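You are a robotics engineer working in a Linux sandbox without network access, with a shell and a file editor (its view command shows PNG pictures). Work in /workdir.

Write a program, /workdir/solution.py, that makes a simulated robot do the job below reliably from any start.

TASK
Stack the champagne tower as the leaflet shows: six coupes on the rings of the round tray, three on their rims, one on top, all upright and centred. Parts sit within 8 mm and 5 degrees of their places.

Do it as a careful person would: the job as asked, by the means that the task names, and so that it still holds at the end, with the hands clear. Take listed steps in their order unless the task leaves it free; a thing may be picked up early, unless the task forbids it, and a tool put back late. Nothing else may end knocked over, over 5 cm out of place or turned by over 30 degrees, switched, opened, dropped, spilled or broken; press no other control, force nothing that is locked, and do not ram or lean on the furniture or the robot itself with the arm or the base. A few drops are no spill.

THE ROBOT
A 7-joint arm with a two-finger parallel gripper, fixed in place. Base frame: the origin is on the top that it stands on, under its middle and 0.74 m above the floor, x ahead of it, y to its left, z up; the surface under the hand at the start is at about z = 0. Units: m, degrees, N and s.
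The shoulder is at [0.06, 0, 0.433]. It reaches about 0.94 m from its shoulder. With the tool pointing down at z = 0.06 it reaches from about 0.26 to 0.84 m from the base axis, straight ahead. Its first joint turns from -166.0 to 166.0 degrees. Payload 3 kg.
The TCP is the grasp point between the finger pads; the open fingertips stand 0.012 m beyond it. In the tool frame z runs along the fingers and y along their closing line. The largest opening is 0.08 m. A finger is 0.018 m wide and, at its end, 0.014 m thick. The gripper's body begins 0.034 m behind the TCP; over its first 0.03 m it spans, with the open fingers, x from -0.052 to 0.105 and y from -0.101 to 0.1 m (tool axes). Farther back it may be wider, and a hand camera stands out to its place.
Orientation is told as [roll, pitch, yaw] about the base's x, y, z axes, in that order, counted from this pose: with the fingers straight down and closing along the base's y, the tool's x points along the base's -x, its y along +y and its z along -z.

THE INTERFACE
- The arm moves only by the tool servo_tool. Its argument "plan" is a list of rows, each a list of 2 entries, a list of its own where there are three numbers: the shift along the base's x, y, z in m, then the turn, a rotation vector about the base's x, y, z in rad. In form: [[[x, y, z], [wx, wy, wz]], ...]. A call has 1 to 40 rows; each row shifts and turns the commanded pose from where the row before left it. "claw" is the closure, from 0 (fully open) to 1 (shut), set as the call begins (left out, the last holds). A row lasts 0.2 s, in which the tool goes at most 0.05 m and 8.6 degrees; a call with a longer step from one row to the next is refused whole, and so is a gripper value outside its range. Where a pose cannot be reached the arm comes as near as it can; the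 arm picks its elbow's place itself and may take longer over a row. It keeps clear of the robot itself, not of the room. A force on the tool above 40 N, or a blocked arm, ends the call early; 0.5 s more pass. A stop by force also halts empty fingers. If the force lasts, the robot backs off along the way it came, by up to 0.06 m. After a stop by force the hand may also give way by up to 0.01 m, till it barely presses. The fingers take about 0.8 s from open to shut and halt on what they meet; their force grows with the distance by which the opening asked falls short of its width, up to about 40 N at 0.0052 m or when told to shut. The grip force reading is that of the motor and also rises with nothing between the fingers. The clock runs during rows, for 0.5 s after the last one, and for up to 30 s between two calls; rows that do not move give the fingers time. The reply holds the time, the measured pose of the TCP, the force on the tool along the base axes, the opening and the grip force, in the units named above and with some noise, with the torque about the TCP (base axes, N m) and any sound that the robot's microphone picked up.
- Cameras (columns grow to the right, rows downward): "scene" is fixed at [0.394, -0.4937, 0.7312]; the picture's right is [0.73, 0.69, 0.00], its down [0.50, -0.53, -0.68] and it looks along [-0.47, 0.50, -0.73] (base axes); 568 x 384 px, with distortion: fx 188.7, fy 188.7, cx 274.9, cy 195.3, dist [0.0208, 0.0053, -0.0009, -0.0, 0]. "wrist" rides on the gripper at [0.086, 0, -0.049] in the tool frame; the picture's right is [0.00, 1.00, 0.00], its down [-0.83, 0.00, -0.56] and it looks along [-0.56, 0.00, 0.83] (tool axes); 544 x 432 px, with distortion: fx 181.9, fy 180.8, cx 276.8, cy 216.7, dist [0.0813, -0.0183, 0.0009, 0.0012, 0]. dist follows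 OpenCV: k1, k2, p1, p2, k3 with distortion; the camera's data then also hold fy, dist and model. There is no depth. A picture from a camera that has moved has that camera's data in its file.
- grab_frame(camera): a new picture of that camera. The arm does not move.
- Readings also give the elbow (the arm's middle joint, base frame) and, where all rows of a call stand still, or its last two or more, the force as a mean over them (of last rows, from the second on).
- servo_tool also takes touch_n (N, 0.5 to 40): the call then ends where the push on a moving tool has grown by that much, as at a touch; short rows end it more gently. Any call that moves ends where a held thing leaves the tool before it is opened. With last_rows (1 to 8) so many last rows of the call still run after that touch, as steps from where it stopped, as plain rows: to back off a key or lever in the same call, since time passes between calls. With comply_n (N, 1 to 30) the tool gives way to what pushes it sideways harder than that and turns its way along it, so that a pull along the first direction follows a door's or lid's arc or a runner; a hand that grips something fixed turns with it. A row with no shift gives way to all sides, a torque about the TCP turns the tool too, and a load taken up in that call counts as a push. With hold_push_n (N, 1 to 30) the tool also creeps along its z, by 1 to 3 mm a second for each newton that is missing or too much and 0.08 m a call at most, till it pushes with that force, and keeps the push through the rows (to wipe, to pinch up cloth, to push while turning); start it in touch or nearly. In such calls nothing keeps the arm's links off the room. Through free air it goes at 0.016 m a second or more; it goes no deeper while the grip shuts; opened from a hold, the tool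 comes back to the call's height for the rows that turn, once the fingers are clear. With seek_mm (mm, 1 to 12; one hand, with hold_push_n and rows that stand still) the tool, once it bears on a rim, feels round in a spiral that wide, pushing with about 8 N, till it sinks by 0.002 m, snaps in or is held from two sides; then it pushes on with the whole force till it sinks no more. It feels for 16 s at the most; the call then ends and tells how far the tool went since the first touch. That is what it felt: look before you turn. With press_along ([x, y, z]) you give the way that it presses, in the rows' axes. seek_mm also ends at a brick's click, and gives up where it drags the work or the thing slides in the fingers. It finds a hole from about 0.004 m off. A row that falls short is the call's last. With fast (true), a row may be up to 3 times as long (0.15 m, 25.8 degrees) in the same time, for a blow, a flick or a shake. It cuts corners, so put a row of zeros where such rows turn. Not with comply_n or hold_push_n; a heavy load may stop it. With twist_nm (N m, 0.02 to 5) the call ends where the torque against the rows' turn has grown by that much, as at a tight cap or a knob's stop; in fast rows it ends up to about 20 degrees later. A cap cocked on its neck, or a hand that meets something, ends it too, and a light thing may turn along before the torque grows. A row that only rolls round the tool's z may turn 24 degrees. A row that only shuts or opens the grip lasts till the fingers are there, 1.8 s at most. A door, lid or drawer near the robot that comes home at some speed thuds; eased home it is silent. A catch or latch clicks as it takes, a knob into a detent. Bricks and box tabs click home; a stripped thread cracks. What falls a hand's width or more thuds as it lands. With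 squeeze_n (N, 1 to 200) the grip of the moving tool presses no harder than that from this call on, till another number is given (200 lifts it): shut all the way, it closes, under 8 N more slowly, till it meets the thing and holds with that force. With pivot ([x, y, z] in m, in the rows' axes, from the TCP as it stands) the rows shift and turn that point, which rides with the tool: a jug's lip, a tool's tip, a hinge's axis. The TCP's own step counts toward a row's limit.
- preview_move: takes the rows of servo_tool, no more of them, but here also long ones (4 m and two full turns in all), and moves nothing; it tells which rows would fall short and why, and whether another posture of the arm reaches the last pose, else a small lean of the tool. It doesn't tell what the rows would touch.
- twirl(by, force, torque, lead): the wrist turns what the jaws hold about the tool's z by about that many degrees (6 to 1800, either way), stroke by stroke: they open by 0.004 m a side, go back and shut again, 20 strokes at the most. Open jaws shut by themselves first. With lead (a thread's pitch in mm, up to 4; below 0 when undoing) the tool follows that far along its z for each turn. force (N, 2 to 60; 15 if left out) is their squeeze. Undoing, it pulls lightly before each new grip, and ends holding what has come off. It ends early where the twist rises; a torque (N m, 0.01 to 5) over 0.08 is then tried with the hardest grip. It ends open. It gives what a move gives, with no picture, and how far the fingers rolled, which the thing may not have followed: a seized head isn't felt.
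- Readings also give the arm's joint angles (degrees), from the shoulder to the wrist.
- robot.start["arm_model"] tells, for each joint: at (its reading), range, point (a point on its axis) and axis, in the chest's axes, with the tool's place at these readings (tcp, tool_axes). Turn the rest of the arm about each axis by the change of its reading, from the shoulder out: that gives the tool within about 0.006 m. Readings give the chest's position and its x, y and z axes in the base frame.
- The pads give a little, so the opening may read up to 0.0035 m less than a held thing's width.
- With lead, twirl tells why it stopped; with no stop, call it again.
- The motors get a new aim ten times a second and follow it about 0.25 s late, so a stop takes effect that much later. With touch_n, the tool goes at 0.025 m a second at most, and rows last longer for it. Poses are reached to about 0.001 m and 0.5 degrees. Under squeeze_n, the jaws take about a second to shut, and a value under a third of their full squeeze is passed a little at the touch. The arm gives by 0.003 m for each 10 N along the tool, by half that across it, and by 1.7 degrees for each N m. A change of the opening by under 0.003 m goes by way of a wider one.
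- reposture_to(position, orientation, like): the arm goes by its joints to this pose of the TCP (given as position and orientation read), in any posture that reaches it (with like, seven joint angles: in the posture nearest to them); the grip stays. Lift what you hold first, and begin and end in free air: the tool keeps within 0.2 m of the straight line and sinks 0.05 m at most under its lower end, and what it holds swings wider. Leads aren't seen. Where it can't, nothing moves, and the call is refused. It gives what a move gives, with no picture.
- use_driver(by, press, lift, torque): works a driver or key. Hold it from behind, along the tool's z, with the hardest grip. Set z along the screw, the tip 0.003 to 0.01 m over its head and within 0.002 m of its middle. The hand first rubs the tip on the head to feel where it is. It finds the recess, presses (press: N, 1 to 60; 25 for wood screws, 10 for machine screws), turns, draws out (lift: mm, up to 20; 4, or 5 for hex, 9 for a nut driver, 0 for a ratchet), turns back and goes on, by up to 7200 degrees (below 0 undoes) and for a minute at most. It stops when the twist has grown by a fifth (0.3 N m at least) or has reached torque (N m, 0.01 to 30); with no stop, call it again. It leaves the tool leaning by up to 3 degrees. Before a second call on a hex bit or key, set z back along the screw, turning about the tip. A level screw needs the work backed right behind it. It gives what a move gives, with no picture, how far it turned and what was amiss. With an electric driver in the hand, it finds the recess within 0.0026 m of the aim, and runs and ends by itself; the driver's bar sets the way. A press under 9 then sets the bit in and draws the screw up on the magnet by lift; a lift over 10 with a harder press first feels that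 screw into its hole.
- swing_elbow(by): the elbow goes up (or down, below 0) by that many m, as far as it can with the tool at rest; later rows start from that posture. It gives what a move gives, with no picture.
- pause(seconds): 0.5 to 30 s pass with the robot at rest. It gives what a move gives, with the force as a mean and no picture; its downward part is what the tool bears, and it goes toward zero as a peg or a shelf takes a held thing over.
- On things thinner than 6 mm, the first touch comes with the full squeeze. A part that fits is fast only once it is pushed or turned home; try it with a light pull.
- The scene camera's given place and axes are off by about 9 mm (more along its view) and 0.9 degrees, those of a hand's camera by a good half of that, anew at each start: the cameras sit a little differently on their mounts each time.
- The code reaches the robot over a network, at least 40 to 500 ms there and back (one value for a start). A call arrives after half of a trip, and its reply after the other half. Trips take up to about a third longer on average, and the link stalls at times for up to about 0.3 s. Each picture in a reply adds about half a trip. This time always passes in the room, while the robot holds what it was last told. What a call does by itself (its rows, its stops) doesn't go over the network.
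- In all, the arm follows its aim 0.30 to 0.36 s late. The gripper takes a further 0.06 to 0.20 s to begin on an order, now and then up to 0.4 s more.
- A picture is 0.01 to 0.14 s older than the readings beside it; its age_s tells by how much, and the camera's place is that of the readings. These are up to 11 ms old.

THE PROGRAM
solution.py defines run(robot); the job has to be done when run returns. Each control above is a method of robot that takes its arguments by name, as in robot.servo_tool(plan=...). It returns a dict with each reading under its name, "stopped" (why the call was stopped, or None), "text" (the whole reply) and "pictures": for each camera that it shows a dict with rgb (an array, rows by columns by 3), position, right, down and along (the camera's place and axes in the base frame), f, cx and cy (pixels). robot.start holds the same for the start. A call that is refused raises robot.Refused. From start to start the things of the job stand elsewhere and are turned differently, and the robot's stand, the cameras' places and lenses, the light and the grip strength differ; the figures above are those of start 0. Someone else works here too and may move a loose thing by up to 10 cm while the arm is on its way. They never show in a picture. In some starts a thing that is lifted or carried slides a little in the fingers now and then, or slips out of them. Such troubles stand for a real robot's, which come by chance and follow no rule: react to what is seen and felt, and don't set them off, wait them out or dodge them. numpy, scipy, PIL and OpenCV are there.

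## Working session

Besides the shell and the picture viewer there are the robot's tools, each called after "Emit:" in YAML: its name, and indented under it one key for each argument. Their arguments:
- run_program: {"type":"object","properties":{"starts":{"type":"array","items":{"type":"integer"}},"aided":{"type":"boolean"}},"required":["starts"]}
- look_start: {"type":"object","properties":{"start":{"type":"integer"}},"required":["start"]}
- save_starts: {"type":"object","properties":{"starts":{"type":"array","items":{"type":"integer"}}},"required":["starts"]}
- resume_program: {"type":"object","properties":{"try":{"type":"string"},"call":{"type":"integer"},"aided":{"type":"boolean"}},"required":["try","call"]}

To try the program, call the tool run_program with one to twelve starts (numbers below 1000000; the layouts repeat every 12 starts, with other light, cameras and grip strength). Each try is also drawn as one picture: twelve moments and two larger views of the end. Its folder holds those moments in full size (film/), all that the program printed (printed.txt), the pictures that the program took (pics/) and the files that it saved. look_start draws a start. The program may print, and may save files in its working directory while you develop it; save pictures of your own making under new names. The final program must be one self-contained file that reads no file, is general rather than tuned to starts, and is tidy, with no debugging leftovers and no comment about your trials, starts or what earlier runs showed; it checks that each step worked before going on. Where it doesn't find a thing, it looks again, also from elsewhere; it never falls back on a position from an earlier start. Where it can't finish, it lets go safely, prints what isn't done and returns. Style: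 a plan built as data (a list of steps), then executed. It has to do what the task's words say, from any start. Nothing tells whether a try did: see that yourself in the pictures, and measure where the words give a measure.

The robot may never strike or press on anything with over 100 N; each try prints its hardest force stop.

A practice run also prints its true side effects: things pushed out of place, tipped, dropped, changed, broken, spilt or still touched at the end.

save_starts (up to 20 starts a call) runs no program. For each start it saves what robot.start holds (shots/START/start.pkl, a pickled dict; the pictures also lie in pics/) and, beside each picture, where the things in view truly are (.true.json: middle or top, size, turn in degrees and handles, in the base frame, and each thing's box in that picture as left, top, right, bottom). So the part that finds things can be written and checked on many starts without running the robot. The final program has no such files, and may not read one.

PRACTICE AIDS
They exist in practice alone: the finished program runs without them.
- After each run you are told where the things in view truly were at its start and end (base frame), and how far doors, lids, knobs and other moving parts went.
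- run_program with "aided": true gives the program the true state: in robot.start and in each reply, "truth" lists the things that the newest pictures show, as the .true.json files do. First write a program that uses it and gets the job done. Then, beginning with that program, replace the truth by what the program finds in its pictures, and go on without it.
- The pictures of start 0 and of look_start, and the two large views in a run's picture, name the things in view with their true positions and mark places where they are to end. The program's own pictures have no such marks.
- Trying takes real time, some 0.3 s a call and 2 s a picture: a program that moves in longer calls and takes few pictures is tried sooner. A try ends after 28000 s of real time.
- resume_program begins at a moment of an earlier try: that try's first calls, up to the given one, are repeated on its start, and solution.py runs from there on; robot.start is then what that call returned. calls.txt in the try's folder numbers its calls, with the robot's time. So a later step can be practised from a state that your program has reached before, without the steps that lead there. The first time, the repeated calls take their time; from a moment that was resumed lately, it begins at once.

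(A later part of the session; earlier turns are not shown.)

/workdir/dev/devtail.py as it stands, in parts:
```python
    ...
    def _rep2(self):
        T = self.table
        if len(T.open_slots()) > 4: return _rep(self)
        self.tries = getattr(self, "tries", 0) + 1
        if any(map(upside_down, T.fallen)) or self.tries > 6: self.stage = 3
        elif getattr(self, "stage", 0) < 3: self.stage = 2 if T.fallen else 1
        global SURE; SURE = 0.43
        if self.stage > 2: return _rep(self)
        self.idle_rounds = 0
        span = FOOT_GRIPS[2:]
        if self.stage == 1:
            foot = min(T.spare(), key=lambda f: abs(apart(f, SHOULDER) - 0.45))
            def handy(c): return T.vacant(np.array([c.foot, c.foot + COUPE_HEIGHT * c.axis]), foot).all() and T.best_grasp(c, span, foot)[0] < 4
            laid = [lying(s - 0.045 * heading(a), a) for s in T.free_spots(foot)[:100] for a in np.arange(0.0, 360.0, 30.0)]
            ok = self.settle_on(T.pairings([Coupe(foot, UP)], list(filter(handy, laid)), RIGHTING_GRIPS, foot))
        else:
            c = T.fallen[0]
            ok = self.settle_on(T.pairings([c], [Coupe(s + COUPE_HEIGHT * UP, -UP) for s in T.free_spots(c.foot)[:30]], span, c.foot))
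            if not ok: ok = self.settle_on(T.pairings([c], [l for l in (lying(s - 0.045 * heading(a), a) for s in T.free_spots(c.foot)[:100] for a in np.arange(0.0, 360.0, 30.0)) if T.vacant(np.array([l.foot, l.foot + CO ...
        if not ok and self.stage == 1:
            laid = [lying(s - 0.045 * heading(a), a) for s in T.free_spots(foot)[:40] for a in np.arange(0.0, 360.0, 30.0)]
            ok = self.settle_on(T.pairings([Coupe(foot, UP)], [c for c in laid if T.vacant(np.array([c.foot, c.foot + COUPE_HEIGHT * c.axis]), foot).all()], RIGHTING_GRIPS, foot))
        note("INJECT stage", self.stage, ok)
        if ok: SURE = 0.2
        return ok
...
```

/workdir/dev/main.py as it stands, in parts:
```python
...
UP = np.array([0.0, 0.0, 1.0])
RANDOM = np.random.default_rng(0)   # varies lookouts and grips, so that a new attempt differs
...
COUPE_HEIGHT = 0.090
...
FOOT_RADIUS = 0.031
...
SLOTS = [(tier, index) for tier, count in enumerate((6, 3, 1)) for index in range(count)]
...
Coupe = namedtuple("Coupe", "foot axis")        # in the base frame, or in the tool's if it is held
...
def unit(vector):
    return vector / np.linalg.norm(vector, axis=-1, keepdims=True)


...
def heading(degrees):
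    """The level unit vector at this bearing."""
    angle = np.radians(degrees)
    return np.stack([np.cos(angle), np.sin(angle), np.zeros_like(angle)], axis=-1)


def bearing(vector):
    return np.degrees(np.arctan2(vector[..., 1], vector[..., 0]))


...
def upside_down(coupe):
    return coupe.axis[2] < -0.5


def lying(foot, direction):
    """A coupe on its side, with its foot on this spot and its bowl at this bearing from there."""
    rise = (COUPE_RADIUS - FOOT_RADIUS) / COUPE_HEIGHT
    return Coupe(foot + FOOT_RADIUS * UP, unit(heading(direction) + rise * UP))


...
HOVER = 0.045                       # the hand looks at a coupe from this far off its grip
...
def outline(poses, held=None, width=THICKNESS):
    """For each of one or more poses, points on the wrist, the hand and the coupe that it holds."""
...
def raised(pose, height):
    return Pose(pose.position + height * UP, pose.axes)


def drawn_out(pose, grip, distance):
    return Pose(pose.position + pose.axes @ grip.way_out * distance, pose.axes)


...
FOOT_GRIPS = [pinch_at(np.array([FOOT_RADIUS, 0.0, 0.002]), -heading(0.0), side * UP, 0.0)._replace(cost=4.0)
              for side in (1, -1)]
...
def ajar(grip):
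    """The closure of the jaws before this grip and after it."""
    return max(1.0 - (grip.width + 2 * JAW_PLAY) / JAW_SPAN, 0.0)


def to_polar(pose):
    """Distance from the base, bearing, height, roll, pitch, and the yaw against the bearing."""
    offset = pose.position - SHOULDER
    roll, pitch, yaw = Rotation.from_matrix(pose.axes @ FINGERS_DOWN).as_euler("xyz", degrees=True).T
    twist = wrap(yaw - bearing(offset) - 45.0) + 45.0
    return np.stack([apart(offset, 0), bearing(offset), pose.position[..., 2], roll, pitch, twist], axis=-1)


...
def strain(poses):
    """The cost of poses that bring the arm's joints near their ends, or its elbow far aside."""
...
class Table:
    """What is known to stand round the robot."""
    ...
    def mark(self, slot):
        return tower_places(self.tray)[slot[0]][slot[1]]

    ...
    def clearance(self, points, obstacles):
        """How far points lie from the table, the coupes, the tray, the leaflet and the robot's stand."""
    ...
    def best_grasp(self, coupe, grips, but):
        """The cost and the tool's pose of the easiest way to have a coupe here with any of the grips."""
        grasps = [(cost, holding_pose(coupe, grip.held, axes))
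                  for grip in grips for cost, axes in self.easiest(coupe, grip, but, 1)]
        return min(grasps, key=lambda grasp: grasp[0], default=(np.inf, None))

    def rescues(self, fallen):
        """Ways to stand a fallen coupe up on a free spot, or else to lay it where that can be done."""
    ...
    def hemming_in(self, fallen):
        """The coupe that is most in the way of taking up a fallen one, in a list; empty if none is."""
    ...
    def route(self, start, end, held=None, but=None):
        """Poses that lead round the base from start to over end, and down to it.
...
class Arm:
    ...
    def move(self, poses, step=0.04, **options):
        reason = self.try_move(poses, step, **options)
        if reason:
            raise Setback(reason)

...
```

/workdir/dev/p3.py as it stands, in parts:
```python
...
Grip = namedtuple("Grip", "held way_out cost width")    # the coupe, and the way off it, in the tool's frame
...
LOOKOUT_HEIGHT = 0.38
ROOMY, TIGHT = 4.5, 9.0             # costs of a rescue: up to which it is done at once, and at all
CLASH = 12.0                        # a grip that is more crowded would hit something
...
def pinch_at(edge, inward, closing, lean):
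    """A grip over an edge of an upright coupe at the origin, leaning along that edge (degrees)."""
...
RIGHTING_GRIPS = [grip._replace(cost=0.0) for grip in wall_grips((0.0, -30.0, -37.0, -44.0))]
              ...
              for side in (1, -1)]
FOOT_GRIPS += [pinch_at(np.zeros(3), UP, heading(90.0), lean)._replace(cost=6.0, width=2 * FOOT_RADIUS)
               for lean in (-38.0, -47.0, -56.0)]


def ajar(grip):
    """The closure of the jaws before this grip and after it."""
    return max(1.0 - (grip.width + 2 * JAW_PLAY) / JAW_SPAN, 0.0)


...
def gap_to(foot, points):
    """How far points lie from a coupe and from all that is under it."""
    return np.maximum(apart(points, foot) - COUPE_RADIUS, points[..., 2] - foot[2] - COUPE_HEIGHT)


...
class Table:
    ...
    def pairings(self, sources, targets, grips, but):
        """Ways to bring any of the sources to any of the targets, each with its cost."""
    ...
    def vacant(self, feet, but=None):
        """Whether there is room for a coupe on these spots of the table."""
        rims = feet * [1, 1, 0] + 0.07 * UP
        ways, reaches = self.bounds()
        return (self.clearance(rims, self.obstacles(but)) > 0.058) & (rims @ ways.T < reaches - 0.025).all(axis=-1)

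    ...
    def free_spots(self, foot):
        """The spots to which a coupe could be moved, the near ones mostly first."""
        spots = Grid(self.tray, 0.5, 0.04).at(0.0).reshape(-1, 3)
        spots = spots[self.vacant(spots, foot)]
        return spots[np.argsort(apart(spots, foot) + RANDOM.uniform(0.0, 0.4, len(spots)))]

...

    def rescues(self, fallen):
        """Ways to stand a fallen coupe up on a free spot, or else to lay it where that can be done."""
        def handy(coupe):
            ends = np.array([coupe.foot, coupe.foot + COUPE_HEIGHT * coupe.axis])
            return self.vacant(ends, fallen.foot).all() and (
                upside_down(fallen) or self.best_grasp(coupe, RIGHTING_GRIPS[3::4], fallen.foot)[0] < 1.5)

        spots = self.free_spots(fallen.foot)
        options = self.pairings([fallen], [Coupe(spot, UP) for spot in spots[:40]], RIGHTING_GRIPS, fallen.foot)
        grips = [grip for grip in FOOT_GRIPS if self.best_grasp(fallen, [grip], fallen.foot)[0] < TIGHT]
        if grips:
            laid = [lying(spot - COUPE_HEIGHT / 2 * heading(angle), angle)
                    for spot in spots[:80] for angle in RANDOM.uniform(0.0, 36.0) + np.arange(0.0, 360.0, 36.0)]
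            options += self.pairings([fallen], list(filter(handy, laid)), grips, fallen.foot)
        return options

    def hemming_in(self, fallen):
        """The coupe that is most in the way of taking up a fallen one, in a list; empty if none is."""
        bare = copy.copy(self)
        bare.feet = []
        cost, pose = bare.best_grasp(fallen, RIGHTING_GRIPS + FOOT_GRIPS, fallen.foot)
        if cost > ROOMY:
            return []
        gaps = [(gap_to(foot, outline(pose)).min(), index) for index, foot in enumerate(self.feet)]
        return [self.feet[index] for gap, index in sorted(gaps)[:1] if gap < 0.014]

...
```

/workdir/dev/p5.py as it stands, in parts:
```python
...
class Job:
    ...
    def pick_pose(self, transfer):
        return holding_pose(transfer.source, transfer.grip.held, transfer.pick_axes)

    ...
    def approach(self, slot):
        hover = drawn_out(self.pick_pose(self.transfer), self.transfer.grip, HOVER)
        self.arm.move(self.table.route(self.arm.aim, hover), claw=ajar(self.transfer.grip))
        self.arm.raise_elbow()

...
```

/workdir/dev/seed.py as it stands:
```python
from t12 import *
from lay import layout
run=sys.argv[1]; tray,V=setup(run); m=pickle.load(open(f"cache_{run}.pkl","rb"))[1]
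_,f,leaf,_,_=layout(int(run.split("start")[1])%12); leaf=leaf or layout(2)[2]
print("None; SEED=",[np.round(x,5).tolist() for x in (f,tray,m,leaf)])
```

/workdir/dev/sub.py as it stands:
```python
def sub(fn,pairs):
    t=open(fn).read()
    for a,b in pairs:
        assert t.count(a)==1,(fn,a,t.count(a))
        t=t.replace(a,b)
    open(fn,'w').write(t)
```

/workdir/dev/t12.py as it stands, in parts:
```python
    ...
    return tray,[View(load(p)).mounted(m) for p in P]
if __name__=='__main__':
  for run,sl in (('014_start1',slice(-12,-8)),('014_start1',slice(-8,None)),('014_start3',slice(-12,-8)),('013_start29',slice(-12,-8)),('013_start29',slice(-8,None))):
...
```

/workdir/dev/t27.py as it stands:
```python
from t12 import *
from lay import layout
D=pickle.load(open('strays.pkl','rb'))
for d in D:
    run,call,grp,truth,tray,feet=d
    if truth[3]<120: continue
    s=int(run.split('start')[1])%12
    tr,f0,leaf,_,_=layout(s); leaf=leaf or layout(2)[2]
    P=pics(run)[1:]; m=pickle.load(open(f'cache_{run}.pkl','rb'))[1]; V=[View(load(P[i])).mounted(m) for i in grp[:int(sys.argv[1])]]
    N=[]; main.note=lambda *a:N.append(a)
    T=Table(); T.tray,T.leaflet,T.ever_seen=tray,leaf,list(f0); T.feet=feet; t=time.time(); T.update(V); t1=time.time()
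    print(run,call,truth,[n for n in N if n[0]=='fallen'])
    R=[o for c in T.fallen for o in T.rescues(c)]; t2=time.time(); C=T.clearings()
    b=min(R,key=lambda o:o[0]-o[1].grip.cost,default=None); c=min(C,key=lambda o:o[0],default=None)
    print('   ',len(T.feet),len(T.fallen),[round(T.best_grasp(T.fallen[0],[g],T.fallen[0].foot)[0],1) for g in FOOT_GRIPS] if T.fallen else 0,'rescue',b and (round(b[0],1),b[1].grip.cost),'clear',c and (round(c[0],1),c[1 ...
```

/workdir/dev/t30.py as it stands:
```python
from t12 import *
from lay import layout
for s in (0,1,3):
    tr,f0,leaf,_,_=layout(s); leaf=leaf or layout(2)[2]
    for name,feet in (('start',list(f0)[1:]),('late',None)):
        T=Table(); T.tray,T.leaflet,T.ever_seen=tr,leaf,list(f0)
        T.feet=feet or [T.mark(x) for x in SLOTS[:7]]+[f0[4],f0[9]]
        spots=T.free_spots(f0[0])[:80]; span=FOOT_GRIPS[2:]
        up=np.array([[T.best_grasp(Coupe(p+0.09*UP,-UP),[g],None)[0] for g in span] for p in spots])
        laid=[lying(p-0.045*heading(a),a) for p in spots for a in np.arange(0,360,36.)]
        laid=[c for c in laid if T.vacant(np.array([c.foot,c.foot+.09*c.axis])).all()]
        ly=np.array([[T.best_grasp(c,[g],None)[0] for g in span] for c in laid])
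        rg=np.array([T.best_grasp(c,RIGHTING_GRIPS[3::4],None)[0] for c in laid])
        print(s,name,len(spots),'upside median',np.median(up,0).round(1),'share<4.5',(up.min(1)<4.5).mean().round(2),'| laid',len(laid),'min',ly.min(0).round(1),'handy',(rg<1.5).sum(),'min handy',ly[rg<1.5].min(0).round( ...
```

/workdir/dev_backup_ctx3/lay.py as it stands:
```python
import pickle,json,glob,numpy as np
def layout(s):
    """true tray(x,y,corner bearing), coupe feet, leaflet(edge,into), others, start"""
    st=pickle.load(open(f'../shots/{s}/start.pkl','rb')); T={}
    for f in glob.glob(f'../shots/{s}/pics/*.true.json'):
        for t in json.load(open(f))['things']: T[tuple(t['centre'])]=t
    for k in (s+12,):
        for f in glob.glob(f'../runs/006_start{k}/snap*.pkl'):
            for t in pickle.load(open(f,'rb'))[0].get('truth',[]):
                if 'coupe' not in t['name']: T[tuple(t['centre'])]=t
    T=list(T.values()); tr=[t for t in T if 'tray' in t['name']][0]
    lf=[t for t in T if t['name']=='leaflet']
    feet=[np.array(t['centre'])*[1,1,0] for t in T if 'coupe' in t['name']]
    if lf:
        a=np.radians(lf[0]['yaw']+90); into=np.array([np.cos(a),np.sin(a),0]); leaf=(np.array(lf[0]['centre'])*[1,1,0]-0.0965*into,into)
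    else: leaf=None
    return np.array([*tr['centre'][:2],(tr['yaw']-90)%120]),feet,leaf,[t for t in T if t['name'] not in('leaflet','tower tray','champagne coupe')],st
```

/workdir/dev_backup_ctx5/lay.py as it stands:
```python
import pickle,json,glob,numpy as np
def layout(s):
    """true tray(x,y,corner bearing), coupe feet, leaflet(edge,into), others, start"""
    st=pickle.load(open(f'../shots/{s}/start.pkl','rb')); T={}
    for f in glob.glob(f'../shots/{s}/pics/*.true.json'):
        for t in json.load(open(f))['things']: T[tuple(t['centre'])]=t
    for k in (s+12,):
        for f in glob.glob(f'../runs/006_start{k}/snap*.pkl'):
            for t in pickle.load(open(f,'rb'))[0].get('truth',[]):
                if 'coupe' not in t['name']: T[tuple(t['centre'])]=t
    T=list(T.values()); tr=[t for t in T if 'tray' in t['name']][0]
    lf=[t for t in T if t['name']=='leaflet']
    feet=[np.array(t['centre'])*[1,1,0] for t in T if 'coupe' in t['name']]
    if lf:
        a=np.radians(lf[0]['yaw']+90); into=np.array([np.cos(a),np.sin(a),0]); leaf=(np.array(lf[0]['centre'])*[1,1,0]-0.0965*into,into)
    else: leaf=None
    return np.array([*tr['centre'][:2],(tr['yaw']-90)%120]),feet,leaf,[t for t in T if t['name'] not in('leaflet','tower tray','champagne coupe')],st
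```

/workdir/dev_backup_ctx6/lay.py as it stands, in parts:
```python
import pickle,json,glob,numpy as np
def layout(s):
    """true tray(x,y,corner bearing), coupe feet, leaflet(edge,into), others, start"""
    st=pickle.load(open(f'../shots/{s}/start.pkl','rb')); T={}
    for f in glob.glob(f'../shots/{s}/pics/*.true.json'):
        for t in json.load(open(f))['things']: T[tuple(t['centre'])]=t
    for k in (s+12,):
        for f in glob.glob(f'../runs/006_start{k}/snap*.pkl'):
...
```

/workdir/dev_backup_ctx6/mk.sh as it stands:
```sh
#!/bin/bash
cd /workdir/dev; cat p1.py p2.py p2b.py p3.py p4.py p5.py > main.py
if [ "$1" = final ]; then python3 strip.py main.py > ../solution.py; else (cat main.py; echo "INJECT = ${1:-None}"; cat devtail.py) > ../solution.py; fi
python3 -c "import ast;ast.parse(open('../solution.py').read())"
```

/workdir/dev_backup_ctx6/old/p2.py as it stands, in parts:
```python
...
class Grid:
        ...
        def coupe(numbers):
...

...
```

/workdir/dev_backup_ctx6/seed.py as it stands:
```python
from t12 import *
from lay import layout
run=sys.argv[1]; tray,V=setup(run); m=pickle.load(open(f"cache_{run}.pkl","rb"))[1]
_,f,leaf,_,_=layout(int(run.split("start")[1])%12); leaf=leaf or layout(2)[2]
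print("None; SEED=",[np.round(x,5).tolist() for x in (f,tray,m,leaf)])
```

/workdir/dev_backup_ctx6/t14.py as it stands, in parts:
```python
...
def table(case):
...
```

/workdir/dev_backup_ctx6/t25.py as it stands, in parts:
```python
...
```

```bash
cd /workdir/dev; python3 - <<'E'
from sub import sub
sub('p5.py',[('''        hover = drawn_out(self.pick_pose(self.transfer), self.transfer.grip, HOVER)
        self.arm.move(self.table.route(self.arm.aim, hover), claw=ajar(self.transfer.grip))
''','''        """Goes to look at the coupe; from higher up if it is upside down, not to see its foot edge-on."""
        source, _, grip, _, _ = self.transfer
        hover = raised(drawn_out(self.pick_pose(self.transfer), grip, HOVER), HOVER if upside_down(source) else 0.0)
        self.arm.move(self.table.route(self.arm.aim, hover), claw=ajar(grip))
''')])
E
./mk.sh "$(python3 seed.py 026_start63)"; grep -n "^#21[4-9]" ../runs/026_start63/log.txt | cut -c1-120; sed -n 212,220p ../runs/026_start63/calls.txt; python3 -c "
import sys; sys.path.insert(0,'/workdir'); import solution; print('ok')"
```

```text
223:#214 INJECT fall 9 [0.6352 0.1306 0.1626]
224:#217 SETBACK injected fall (0.5997 0.1507 0.249) 0
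212 337.3 s servo_tool
213 337.4 s grab_frame
214 344.0 s servo_tool
215 345.8 s servo_tool
216 348.4 s pause
217 350.6 s servo_tool
218 352.7 s servo_tool
219 354.7 s servo_tool
220 358.3 s servo_tool
ok
```

Emit:
resume_program:
  try: "026_start63"
  call: 219
  aided: true

```text
start 63: the program ran to its end; ended at 1706 s after 714 calls; force stops 0; side effects: none; picture: runs/032_start63/film.png
truly, at the start (base frame, m): tower tray middle [0.547, 0.103, 0.008], turned -137.0 degrees; champagne coupe middle [0.628, 0.324, 0.045], turned -125.0 degrees; champagne coupe middle [0.711, 0.258, 0.045], turned -135.0 degrees; champagne coupe middle [0.78, 0.193, 0.045], turned -137.0 degrees; champagne coupe middle [0.709, 0.426, 0.045], turned -102.0 degrees; champagne coupe middle [0.835, 0.33, 0.045], turned -113.0 degrees; champagne coupe middle [0.257, 0.048, 0.045], turned -106.0 degrees; champagne coupe middle [0.387, -0.049, 0.045], turned -145.0 degrees; champagne coupe middle [0.461, -0.117, 0.045], turned -135.0 degrees; champagne coupe middle [0.255, -0.116, 0.045], turned -127.0 degrees; champagne coupe middle [0.379, -0.234, 0.045], turned -123.0 degrees
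truly, at the end (base frame, m): tower tray middle [0.547, 0.103, 0.008], turned -137.0 degrees; champagne coupe middle [0.478, 0.173, 0.05], turned -132.0 degrees; champagne coupe middle [0.557, 0.152, 0.05], turned -177.0 degrees; champagne coupe middle [0.58, 0.069, 0.05], turned 137.0 degrees; champagne coupe middle [0.642, 0.125, 0.05], turned 29.0 degrees; champagne coupe middle [0.737, 0.102, 0.045], turned 10.0 degrees; champagne coupe middle [0.533, 0.055, 0.14], turned 154.0 degrees; champagne coupe middle [0.498, 0.09, 0.05], turned -90.0 degrees; champagne coupe middle [0.518, 0.006, 0.05], turned -151.0 degrees; champagne coupe middle [0.512, 0.14, 0.14], turned -131.0 degrees; champagne coupe middle [0.594, 0.115, 0.14], turned -116.0 degrees; leaflet middle [0.738, -0.088, 0.133], turned -135.0 degrees
Setback: no coupe for the next place is in reach
Setback: the coupe is no longer where it was
Setback: no coupe for the next place is in reach
Setback: no coupe for the next place is in reach
Not done: no coupe stands well at these places (tier, number): [(2, 0)]
```

```bash
cd /workdir; grep "CHOOSE\|INJECT\|SETBACK\|sight\|NEW\|fallen\|survey\|stand" runs/032_start63/log.txt | sed 's/ (\[.*\])$//' | cut -c1-175 | head -70
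```

```text
#2  NEW tower tray (0.547 0.103 0.008) 0
#2  NEW champagne coupe (0.479 0.172 0.05) 0
#2  NEW champagne coupe (0.557 0.152 0.05) 0
#2  NEW champagne coupe (0.579 0.069 0.05) 0
#2  NEW champagne coupe (0.648 0.127 0.05) 0
#2  NEW champagne coupe (0.737 0.102 0.045) 180
#2  NEW champagne coupe (0.257 0.048 0.045) 0
#2  NEW champagne coupe (0.498 0.09 0.05) 0
#2  NEW champagne coupe (0.518 0.008 0.05) 0
#2  NEW champagne coupe (0.533 0.056 0.14) 0
#2  NEW champagne coupe (0.511 0.139 0.14) 0
#2  NEW leaflet (0.738 -0.088 0.133) 0
#8 fallen 0.7597 [0.7369 0.1018 0.0449] -131.4 179.2
#8 survey 9 ((0 0) (1 0) (2 0))
#9 CHOOSE (0 2.541 [0.6479 0.1266 0.005 ] [0.6066 0.3223 0. ] 0 [ 0.6 15.8 0.1 10. 0. 171.7] [ 0.6 27.1 0.1 10. 0. -4.6]) 840
#11 sight ([0.6463 0.1254 0.005 ] [0. 0. 1.]) [-0.0016 -0.0012 0. ] 0.7808
#30 stand [0.6066 0.3223 0. ] [0.0013 0.0007 0. ] 0.89
#38 fallen 0.7431 [0.737 0.1022 0.0444] -123.5 179.6
#38 survey 9 ((0 0) (1 0) (2 0))
#39 CHOOSE (0 0.5594 [0.533 0.0552 0.095 ] [ 0.4866 -0.1177 0. ] 0 [ 0.5 2.1 0.2 10. 0. -2.1] [ 0.4 -20.3 0.1 10. 0. -9.7]) 1200
#41 sight ([0.5345 0.0564 0.095 ] [0. 0. 1.]) [0.0015 0.0012 0. ] 0.9192
#50  NEW gin miniature (0.247 -0.339 0.051) 0
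#50  NEW gold-rimmed flute (0.184 -0.262 0.072) 0
#50  NEW champagne piccolo (0.184 -0.403 0.095) 0
#50  NEW gold-rimmed flute (0.113 -0.332 0.072) 0
#55  NEW lemon spiral (0.083 -0.214 0.013) 30
#61 stand [ 0.4866 -0.1177 0. ] [ 0.0006 -0.0009 0. ] 0.8958
#69 fallen 0.7403 [0.7373 0.1026 0.045 ] 112.6 179.5
#69 survey 9 ((0 0) (1 2) (1 0) (2 0))
#70 CHOOSE (0 0.7931 [0.511 0.1381 0.095 ] [0.3266 0.1223 0. ] 0.2304 [ 0.5 21.6 0.2 -10.2 11.8 7.3] [ 0.3 32.2 0.1 -10.2 11.8 -3.2]) 1200
#72 sight ([0.5123 0.139 0.095 ] [0. 0. 1.]) [0.0013 0.0009 0. ] 0.7867
#91 stand [0.3266 0.1223 0. ] [ 0.0011 -0.0009 0. ] 0.8083
#99 fallen 0.7028 [0.7372 0.1022 0.0445] -155.3 179.8
#99 survey 9 ((0 0) (1 1) (1 2) (1 0) (2 0))
#100 CHOOSE (0 1.061 [0.6072 0.3227 0. ] [0.6423 0.1253 0.005 ] 0 [ 0.6 33.9 0.1 -10. 0. 11.1] [ 0.6 15.8 0.1 -10. 0. -0.8]) 240
#102 sight ([0.6078 0.3228 0. ] [0. 0. 1.]) [0.0006 0. 0. ] 0.9075
#124 stand [0.6423 0.1253 0.005 ] [ 0.0008 -0.0009 0. ] 0.885
#132 fallen 0.6944 [0.7355 0.1022 0.0471] -163 179.7
#132 survey 9 ((1 1) (1 2) (1 0) (2 0))
#133 CHOOSE (0 0.7073 [0.3259 0.1209 0. ] [0.5122 0.1386 0.095 ] 0 [ 0.3 29.8 0.1 -10. 0. -44.8] [ 0.5 21.7 0.2 -10. 0. 0.8]) 180
#135 sight ([0.3279 0.1203 0. ] [0. 0. 1.]) [ 0.002 -0.0006 0. ] 0.8958
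#154 stand [0.5122 0.1386 0.095 ] [ 0.0018 -0.0013 0. ] 0.8858
#155 CHOOSE (0 0.6191 [ 0.4861 -0.1192 0. ] [0.5324 0.0544 0.095 ] 0 [ 0.4 -20.6 0.1 10. 0. -1.9] [ 0.5 2. 0.2 10. 0. 5.5]) 120
#157 sight ([ 0.4873 -0.1182 0. ] [0. 0. 1.]) [0.0012 0.001 0. ] 0.9075
#167  NEW garnish dish (0.064 -0.233 0.005) 0
#180 stand [0.5324 0.0544 0.095 ] [ 0.0006 -0.0008 0. ] 0.885
#181 CHOOSE (0 2.82 [0.2565 0.047 0. ] [0.5952 0.114 0.095 ] 1.638 [ 0.2 23.8 0.1 -11.7 31.5 -27.1] [ 0.6 15.3 0.2 -11.7 31.5 -41.2]) 60
#184  NEW lemon spiral (0.044 -0.253 0.013) 30
#184 sight ([0.2586 0.0476 0. ] [0. 0. 1.]) [0.0021 0.0006 0. ] 0.7392
#207 stand [0.5952 0.114 0.095 ] [ 0.0024 -0.0003 0. ] 0.7642
#217 fallen 0.7708 [0.7369 0.102 0.045 ] -72.65 179.5
#217 survey 9 ((2 0))
#217 SETBACK no coupe for the next place is in reach (0.6224 0.0767 0.3803) 0.022
#225 fallen 0.7625 [0.7369 0.1019 0.0448] -112.9 179.4
#225 survey 9 ((2 0))
#226 CHOOSE (0 0.602 [0.5312 0.0531 0.095 ] [ 0.4066 -0.0777 0. ] 0 [ 0.5 1.8 0.2 10. 0. -1.8] [ 0.4 -18.2 0.1 10. 0. 25.7]) 1176
#228 sight ([0.5331 0.0533 0.095 ] [0. 0. 1.]) [0.0019 0.0002 0. ] 0.8842
#248 stand [ 0.4066 -0.0777 0. ] [0.0006 0.0011 0. ] 0.8917
#258 fallen 0.7167 [0.7385 0.1026 0.0446] 6.73 178.2
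#258 survey 9 ((1 2) (2 0))
#259 CHOOSE (0 0.7481 [0.5971 0.1141 0.095 ] [0.5666 0.3223 0. ] 0 [ 0.6 15.2 0.2 -10. 0. -37.7] [ 0.6 36.1 0.1 -10. 0. 1.4]) 1200
#262 sight ([0.5977 0.1139 0.095 ] [0. 0. 1.]) [ 0.0006 -0.0003 0. ] 0.8575
#280 stand [0.5666 0.3223 0. ] [-0.0011 -0. 0. ] 0.9125
#288 fallen 0.6944 [0.7377 0.1019 0.0449] -46.86 178.6
#288 survey 9 ((1 2) (1 0) (2 0))
#289 CHOOSE (0 3.44 [0.6424 0.1241 0.005 ] [0.7266 0.4023 0. ] 0 [ 0.6 15.2 0.1 -10. 0. -30.2] [ 0.8 33.2 0.1 -10. 0. 41.8]) 1104
#291 sight ([0.643 0.1236 0.005 ] [0. 0. 1.]) [ 0.0006 -0.0004 0. ] 0.795
#309 stand [0.7266 0.4023 0. ] [ 0.0014 -0. 0. ] 0.88
#317 fallen 0.7417 [0.7372 0.1017 0.0442] -102.5 179.3
#317 survey 9 ((0 0) (1 2) (1 0) (2 0))
```

```bash
cd /workdir/dev; cat > t35.py <<'E'
from t12 import *
from lay import layout
def case(s,foot,axis,slots,extra):
    tr,f0,leaf,_,_=layout(s); leaf=leaf or layout(2)[2]
    T=Table(); T.tray,T.leaflet,T.ever_seen=tr,leaf,list(f0)
    T.feet=[T.mark(x) for x in slots]+[np.array(e) for e in extra]; c=Coupe(np.array(foot),unit(np.array(axis,float))); T.fallen=[c]
    pk=[round(float(T.best_grasp(c,[g],c.foot)[0]),1) for g in FOOT_GRIPS[2:]]
    t=time.time(); R=T.rescues(c); b=min(R,key=lambda o:o[0],default=None)
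    print(len(slots),'pick',pk,'best',b and (round(b[0]-b[1].grip.cost,1),[g is b[1].grip for g in FOOT_GRIPS].index(True),b[1].target.foot,round(bearing(b[1].target.axis))),'hem',T.hemming_in(c),'%.0fs'%(time.time()-t))
    return T,c
if __name__=='__main__':
  for sl in (SLOTS[:9],SLOTS[:6],SLOTS[1:6],[]):
    T,c=case(3,[0.737,0.102,0.09],[0,0,-1],sl,[])
  for g in FOOT_GRIPS[2:]:
    cost,P=T.best_grasp(c,[g],c.foot); pts=outline(P,None,g.width); gap=T.clearance(pts,[]); k=gap.argmin(); print(round(cost,1),to_polar(P),gap[k].round(3),((pts[k]-P.position)@P.axes).round(3),strain(P).round(1),strain(raised(P,.115)).round(1))
E
python3 t35.py
```

```text
9 pick [17.1, 23.2, 26.9] best None hem [array([0.533, 0.057, 0.095])] 4s
6 pick [9.9, 23.2, 26.9] best None hem [array([0.642, 0.125, 0.005])] 3s
5 pick [1.7, 5.5, 11.3] best (np.float64(8.1), 3, array([ 0.289, -0.054,  0.031]), 158) hem [] 5s
0 pick [1.5, 4.9, 11.3] best (np.float64(7.0), 2, array([ 0.308, -0.037,  0.031]), 118) hem [] 3s
1.5 [  0.685   8.568   0.088  -0.    -38.    -46.068] 0.035 [ 0.105 -0.022 -0.034] 1.5 0.9
4.9 [  0.685   8.568   0.088   0.    -47.    -46.068] 0.019 [ 0.105 -0.022 -0.034] 4.6 2.7
11.3 [  0.685   8.568   0.088   0.    -56.    -83.568] 0.017 [ 0.105 -0.022 -0.034] 11.0 8.7
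```

```bash
cd /workdir/dev; python3 - <<'E'
from sub import sub
sub('p3.py',[('''FOOT_GRIPS += [pinch_at(np.zeros(3), UP, heading(90.0), lean)._replace(cost=6.0, width=2 * FOOT_RADIUS)
               for lean in (-38.0, -47.0, -56.0)]
''','''ACROSS_FOOT_GRIPS = [Grip(pinch_at(np.zeros(3), UP, heading(90.0), lean).held, -UP, 6.0, 2 * FOOT_RADIUS)
                     for lean in (-38.0, -44.0, -50.0, -56.0)]
'''),
("ROOMY, TIGHT = 4.5, 9.0             #","ROOMY, TIGHT = 4.5, 14.0            #"),
('''        grips = [grip for grip in FOOT_GRIPS if self.best_grasp(fallen, [grip], fallen.foot)[0] < TIGHT]
''','''        grips = [grip for grip in laying_grips(fallen) if self.best_grasp(fallen, [grip], fallen.foot)[0] < TIGHT]
'''),
("RIGHTING_GRIPS + FOOT_GRIPS, fallen.foot)","RIGHTING_GRIPS + laying_grips(fallen), fallen.foot)"),
('''def ajar(grip):''','''def laying_grips(coupe):
    """The grips with which a fallen coupe can be laid on its side."""
    return ACROSS_FOOT_GRIPS if upside_down(coupe) else FOOT_GRIPS


def ajar(grip):'''),
("gaps = [(gap_to(foot, outline(pose)).min(), index)","gaps = [(gap_to(foot, outline(pose)).min(), index)"),
])
sub('p5.py',[("HOVER if upside_down(source) else 0.0)","0.06 if upside_down(source) else 0.0)")])
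E
sed -i 's/FOOT_GRIPS\[2:\]/ACROSS_FOOT_GRIPS/; s/for g in FOOT_GRIPS\]/for g in ACROSS_FOOT_GRIPS]/' t35.py t30.py t27.py devtail.py; sed -i 's/FOOT_GRIPS\[:2\]/FOOT_GRIPS/' devtail.py; ./mk.sh; python3 t35.py; python3 t30.py
```

```text
9 pick [17.1, 22.4, 24.3, 26.9] best None hem [array([0.533, 0.057, 0.095])] 3s
6 pick [9.9, 22.4, 24.3, 26.9] best (np.float64(12.5), 0, array([ 0.317, -0.03 ,  0.031]), 132) hem [array([0.642, 0.125, 0.005])] 3s
5 pick [1.8, 4.2, 7.2, 11.3] best (np.float64(4.7), 0, array([ 0.29 , -0.049,  0.031]), 165) hem [] 4s
0 pick [1.5, 3.4, 6.6, 11.3] best (np.float64(4.1), 0, array([ 0.324, -0.012,  0.031]), -146) hem [] 3s
1.5 [  0.685   8.568   0.088  -0.    -38.    -46.068] 0.035 [ 0.105 -0.022 -0.034] 1.5 0.9
3.4 [  0.685   8.568   0.088   0.    -44.    -46.068] 0.024 [ 0.105 -0.022 -0.034] 3.3 2.0
6.6 [  0.685   8.568   0.088  -0.    -50.    -46.068] 0.014 [ 0.105 -0.022 -0.034] 6.2 3.7
11.3 [  0.685   8.568   0.088   0.    -56.    -83.568] 0.017 [ 0.105 -0.022 -0.034] 11.0 8.7
0 start 10 upside median [inf inf inf inf] share<4.5 0.0 | laid 4 min [inf inf inf inf] handy 0 min handy None min rg<3 [99. 99. 99. 99.] rg [inf inf inf]
0 late 54 upside median [3.1 5.  6.1 8.1] share<4.5 0.63 | laid 168 min [7.3 1.2 0.9 0.6] handy 13 min handy [7.3 5.6 4.6 3.7] min rg<3 [7.3 1.2 0.9 0.6] rg [0.1 0.2 0.4]
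1 start 36 upside median [ 2.7  5.9  9.2 15.9] share<4.5 0.58 | laid 63 min [1.  0.4 0.4 0.4] handy 7 min handy [80.8 16.6 10.2  6. ] min rg<3 [80.8 16.6 10.2  6. ] rg [0.1 0.1 0.1]
1 late 80 upside median [1.2 1.9 3.3 4.7] share<4.5 0.9 | laid 389 min [1.  0.4 0.4 0.4] handy 88 min handy [2.6 0.7 0.6 0.5] min rg<3 [2.6 0.7 0.6 0.5] rg [0.1 0.1 0.1]
3 start 25 upside median [ 9.5 13.  23.1 27.9] share<4.5 0.32 | laid 32 min [30.8 11.6  8.9  8.2] handy 1 min handy [inf inf inf inf] min rg<3 [99. 99. 99. 99.] rg [ 1.1  4.1 13.6]
3 late 76 upside median [1.6 2.9 4.4 7.5] share<4.5 0.71 | laid 291 min [1.  0.3 0.3 0.4] handy 58 min handy [3.2 1.1 0.7 0.5] min rg<3 [3.2 1.1 0.6 0.5] rg [0.1 0.1 0.1]
```

```bash
cd /workdir/dev; python3 - <<'E'
t=open('p3.py').read()
a=t.index("    def rescues(self, fallen):"); b=t.index("    def hemming_in(")
t=t[:a]+'''    def layings(self, fallen, grips):
        """Ways to lay a fallen coupe where it can be stood up; anywhere, at a price, if it is upside down."""
        own = fallen.foot
        laid = [lying(spot - COUPE_HEIGHT / 2 * heading(angle), angle) for spot in self.free_spots(own)[:80]
                for angle in RANDOM.uniform(0.0, 36.0) + np.arange(0.0, 360.0, 36.0)]
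        laid = [coupe for coupe in laid if self.vacant(coupe.foot + [[0.0], [COUPE_HEIGHT]] * coupe.axis, own).all()]
        handy = [coupe for coupe in laid if self.best_grasp(coupe, RIGHTING_GRIPS[3::4], own)[0] < 1.5]
        anywhere = self.pairings([fallen], laid, grips, own) if upside_down(fallen) else []
        return self.pairings([fallen], handy, grips, own) + [(cost + 3.0, transfer) for cost, transfer in anywhere]

    def rescues(self, fallen):
        """Ways to stand a fallen coupe up on a free spot, or else to lay it on its side first."""
        targets = [Coupe(spot, UP) for spot in self.free_spots(fallen.foot)[:40]]
        grips = [grip for grip in laying_grips(fallen) if self.best_grasp(fallen, [grip], fallen.foot)[0] < TIGHT]
        layings = self.layings(fallen, grips) if grips else []
        return self.pairings([fallen], targets, RIGHTING_GRIPS, fallen.foot) + layings

'''+t[b:]
open('p3.py','w').write(t)
E
./mk.sh "$(python3 seed.py 026_start63)"; python3 t35.py | head -4; python3 t25.py
```

```text
9 pick [17.1, 22.4, 24.3, 26.9] best None hem [array([0.533, 0.057, 0.095])] 3s
6 pick [9.9, 22.4, 24.3, 26.9] best (np.float64(14.9), 0, array([0.281, 0.048, 0.031]), -82) hem [array([0.642, 0.125, 0.005])] 6s
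5 pick [1.8, 4.2, 7.2, 11.3] best (np.float64(6.4), 0, array([0.29 , 0.088, 0.031]), -94) hem [] 8s
0 pick [1.5, 3.4, 6.6, 11.3] best (np.float64(6.3), 1, array([0.317, 0.127, 0.031]), -78) hem [] 4s
022_start54 9 1 rescue None clear (np.float64(1.2), array([ 0.372, -0.363,  0.005]), array([ 0.677, -0.368,  0.   ])) 24 2 1
022_start56 9 1 rescue (np.float64(5.3), 4.0) clear (np.float64(0.9), array([0.582, 0.134, 0.095]), array([ 0.474, -0.103,  0.   ])) 13 6 4
022_start56 9 1 rescue (np.float64(4.1), 4.0) clear (np.float64(0.9), array([0.58 , 0.131, 0.095]), array([ 0.474, -0.103,  0.   ])) 20 6 2
022_start57 9 1 rescue (np.float64(6.4), 4.0) clear (np.float64(0.7), array([ 0.456, -0.254,  0.095]), array([ 0.676, -0.284,  0.   ])) 36 3 1
021_start1 9 1 rescue (np.float64(7.9), 0.0) clear (np.float64(0.7), array([ 0.476, -0.213,  0.005]), array([ 0.656, -0.091,  0.   ])) 15 2 2
021_start12 9 1 rescue (np.float64(2.1), 0.0) clear (np.float64(0.4), array([ 0.226, -0.374,  0.   ]), array([ 0.359, -0.379,  0.   ])) 20 3 1
```

Emit:
resume_program:
  try: "026_start63"
  call: 219
  aided: true

```text
start 63: the program ran to its end; ended at 1122 s after 411 calls; force stops 0; side effects: none; picture: runs/033_start63/film.png
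truly, at the start (base frame, m): tower tray middle [0.547, 0.103, 0.008], turned -137.0 degrees; champagne coupe middle [0.628, 0.324, 0.045], turned -125.0 degrees; champagne coupe middle [0.711, 0.258, 0.045], turned -135.0 degrees; champagne coupe middle [0.78, 0.193, 0.045], turned -137.0 degrees; champagne coupe middle [0.709, 0.426, 0.045], turned -102.0 degrees; champagne coupe middle [0.835, 0.33, 0.045], turned -113.0 degrees; champagne coupe middle [0.257, 0.048, 0.045], turned -106.0 degrees; champagne coupe middle [0.387, -0.049, 0.045], turned -145.0 degrees; champagne coupe middle [0.461, -0.117, 0.045], turned -135.0 degrees; champagne coupe middle [0.255, -0.116, 0.045], turned -127.0 degrees; champagne coupe middle [0.379, -0.234, 0.045], turned -123.0 degrees
truly, at the end (base frame, m): tower tray middle [0.547, 0.103, 0.008], turned -137.0 degrees; champagne coupe middle [0.478, 0.173, 0.05], turned -132.0 degrees; champagne coupe middle [0.557, 0.152, 0.05], turned -177.0 degrees; champagne coupe middle [0.58, 0.069, 0.05], turned 136.0 degrees; champagne coupe middle [0.532, 0.054, 0.14], turned -54.0 degrees; champagne coupe middle [0.594, 0.116, 0.14], turned -140.0 degrees; champagne coupe middle [0.547, 0.102, 0.23], turned -119.0 degrees; champagne coupe middle [0.498, 0.09, 0.05], turned -90.0 degrees; champagne coupe middle [0.518, 0.007, 0.05], turned -148.0 degrees; champagne coupe middle [0.641, 0.125, 0.05], turned -75.0 degrees; champagne coupe middle [0.512, 0.139, 0.14], turned -67.0 degrees; leaflet middle [0.738, -0.088, 0.133], turned -135.0 degrees
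Setback: the coupe is not where it should be
Setback: the coupe is no longer where it was
The tower stands.
```

```bash
cd /workdir; ls; ls dev; cat dev/mk.sh; wc -l dev/p*.py
```

```text
dev
dev_backup_ctx3
dev_backup_ctx5
dev_backup_ctx6
final_v1.py
pics
runs
shots
solution.py
start0
a.png
cache_013_start24.pkl
cache_013_start25.pkl
cache_013_start26.pkl
cache_013_start27.pkl
cache_013_start28.pkl
cache_013_start29.pkl
cache_013_start31.pkl
cache_013_start35.pkl
cache_014_start1.pkl
cache_014_start3.pkl
cache_018_start0.pkl
cache_018_start10.pkl
cache_018_start2.pkl
cache_018_start5.pkl
cache_018_start7.pkl
cache_018_start8.pkl
cache_021_start1.pkl
cache_021_start12.pkl
cache_021_start4.pkl
cache_021_start5.pkl
cache_022_start50.pkl
cache_022_start53.pkl
cache_022_start54.pkl
cache_022_start56.pkl
cache_022_start57.pkl
cache_026_start60.pkl
cache_026_start61.pkl
cache_026_start62.pkl
cache_026_start63.pkl
cache_026_start65.pkl
cache_026_start67.pkl
cache_026_start68.pkl
cache_031_start2.pkl
cache_031_start4.pkl
cache_031_start5.pkl
cam.py
cases_0.pkl
cases_1.pkl
cases_10.pkl
cases_11.pkl
cases_2.pkl
cases_3.pkl
cases_4.pkl
cases_5.pkl
cases_6.pkl
cases_7.pkl
cases_8.pkl
cases_9.pkl
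devtail.py
feat.py
fk.py
lay.py
lib0.py
main.py
maps.png
mk.sh
o1.txt
o2.txt
old
ov.py
p1.py
p2.py
p2b.py
p3.py
p4.py
p5.py
sc.png
seed.py
slides.py
strays.pkl
strip.py
sub.py
sum.py
t1.py
t10.py
t11.py
t12.py
t13.py
t14.py
t15.py
t16.py
t17.py
t18.py
t19.py
t2.py
t20.py
t21.py
t22.py
t23.py
t24.py
t25.py
t26.py
t27.py
t28.py
t29.py
t3.py
t30.py
t31.py
t32.py
t33.py
t34.py
t35.py
t4.py
t5.py
t6.py
t7.py
t8.py
t9.py
v12.pkl
v13.pkl
v15.pkl
v16.pkl
v18.pkl
v19.pkl
v20.pkl
v22.pkl
v23.pkl
wr.png
#!/bin/bash
cd /workdir/dev; cat p1.py p2.py p2b.py p3.py p4.py p5.py > main.py
if [ "$1" = final ]; then python3 strip.py main.py > ../solution.py; else (cat main.py; echo "INJECT = ${1:-None}"; cat devtail.py) > ../solution.py; fi
python3 -c "import ast;ast.parse(open('../solution.py').read())"
  114 dev/p1.py
  350 dev/p2.py
   31 dev/p2b.py
  445 dev/p3.py
  112 dev/p4.py
  312 dev/p5.py
 1364 total
```

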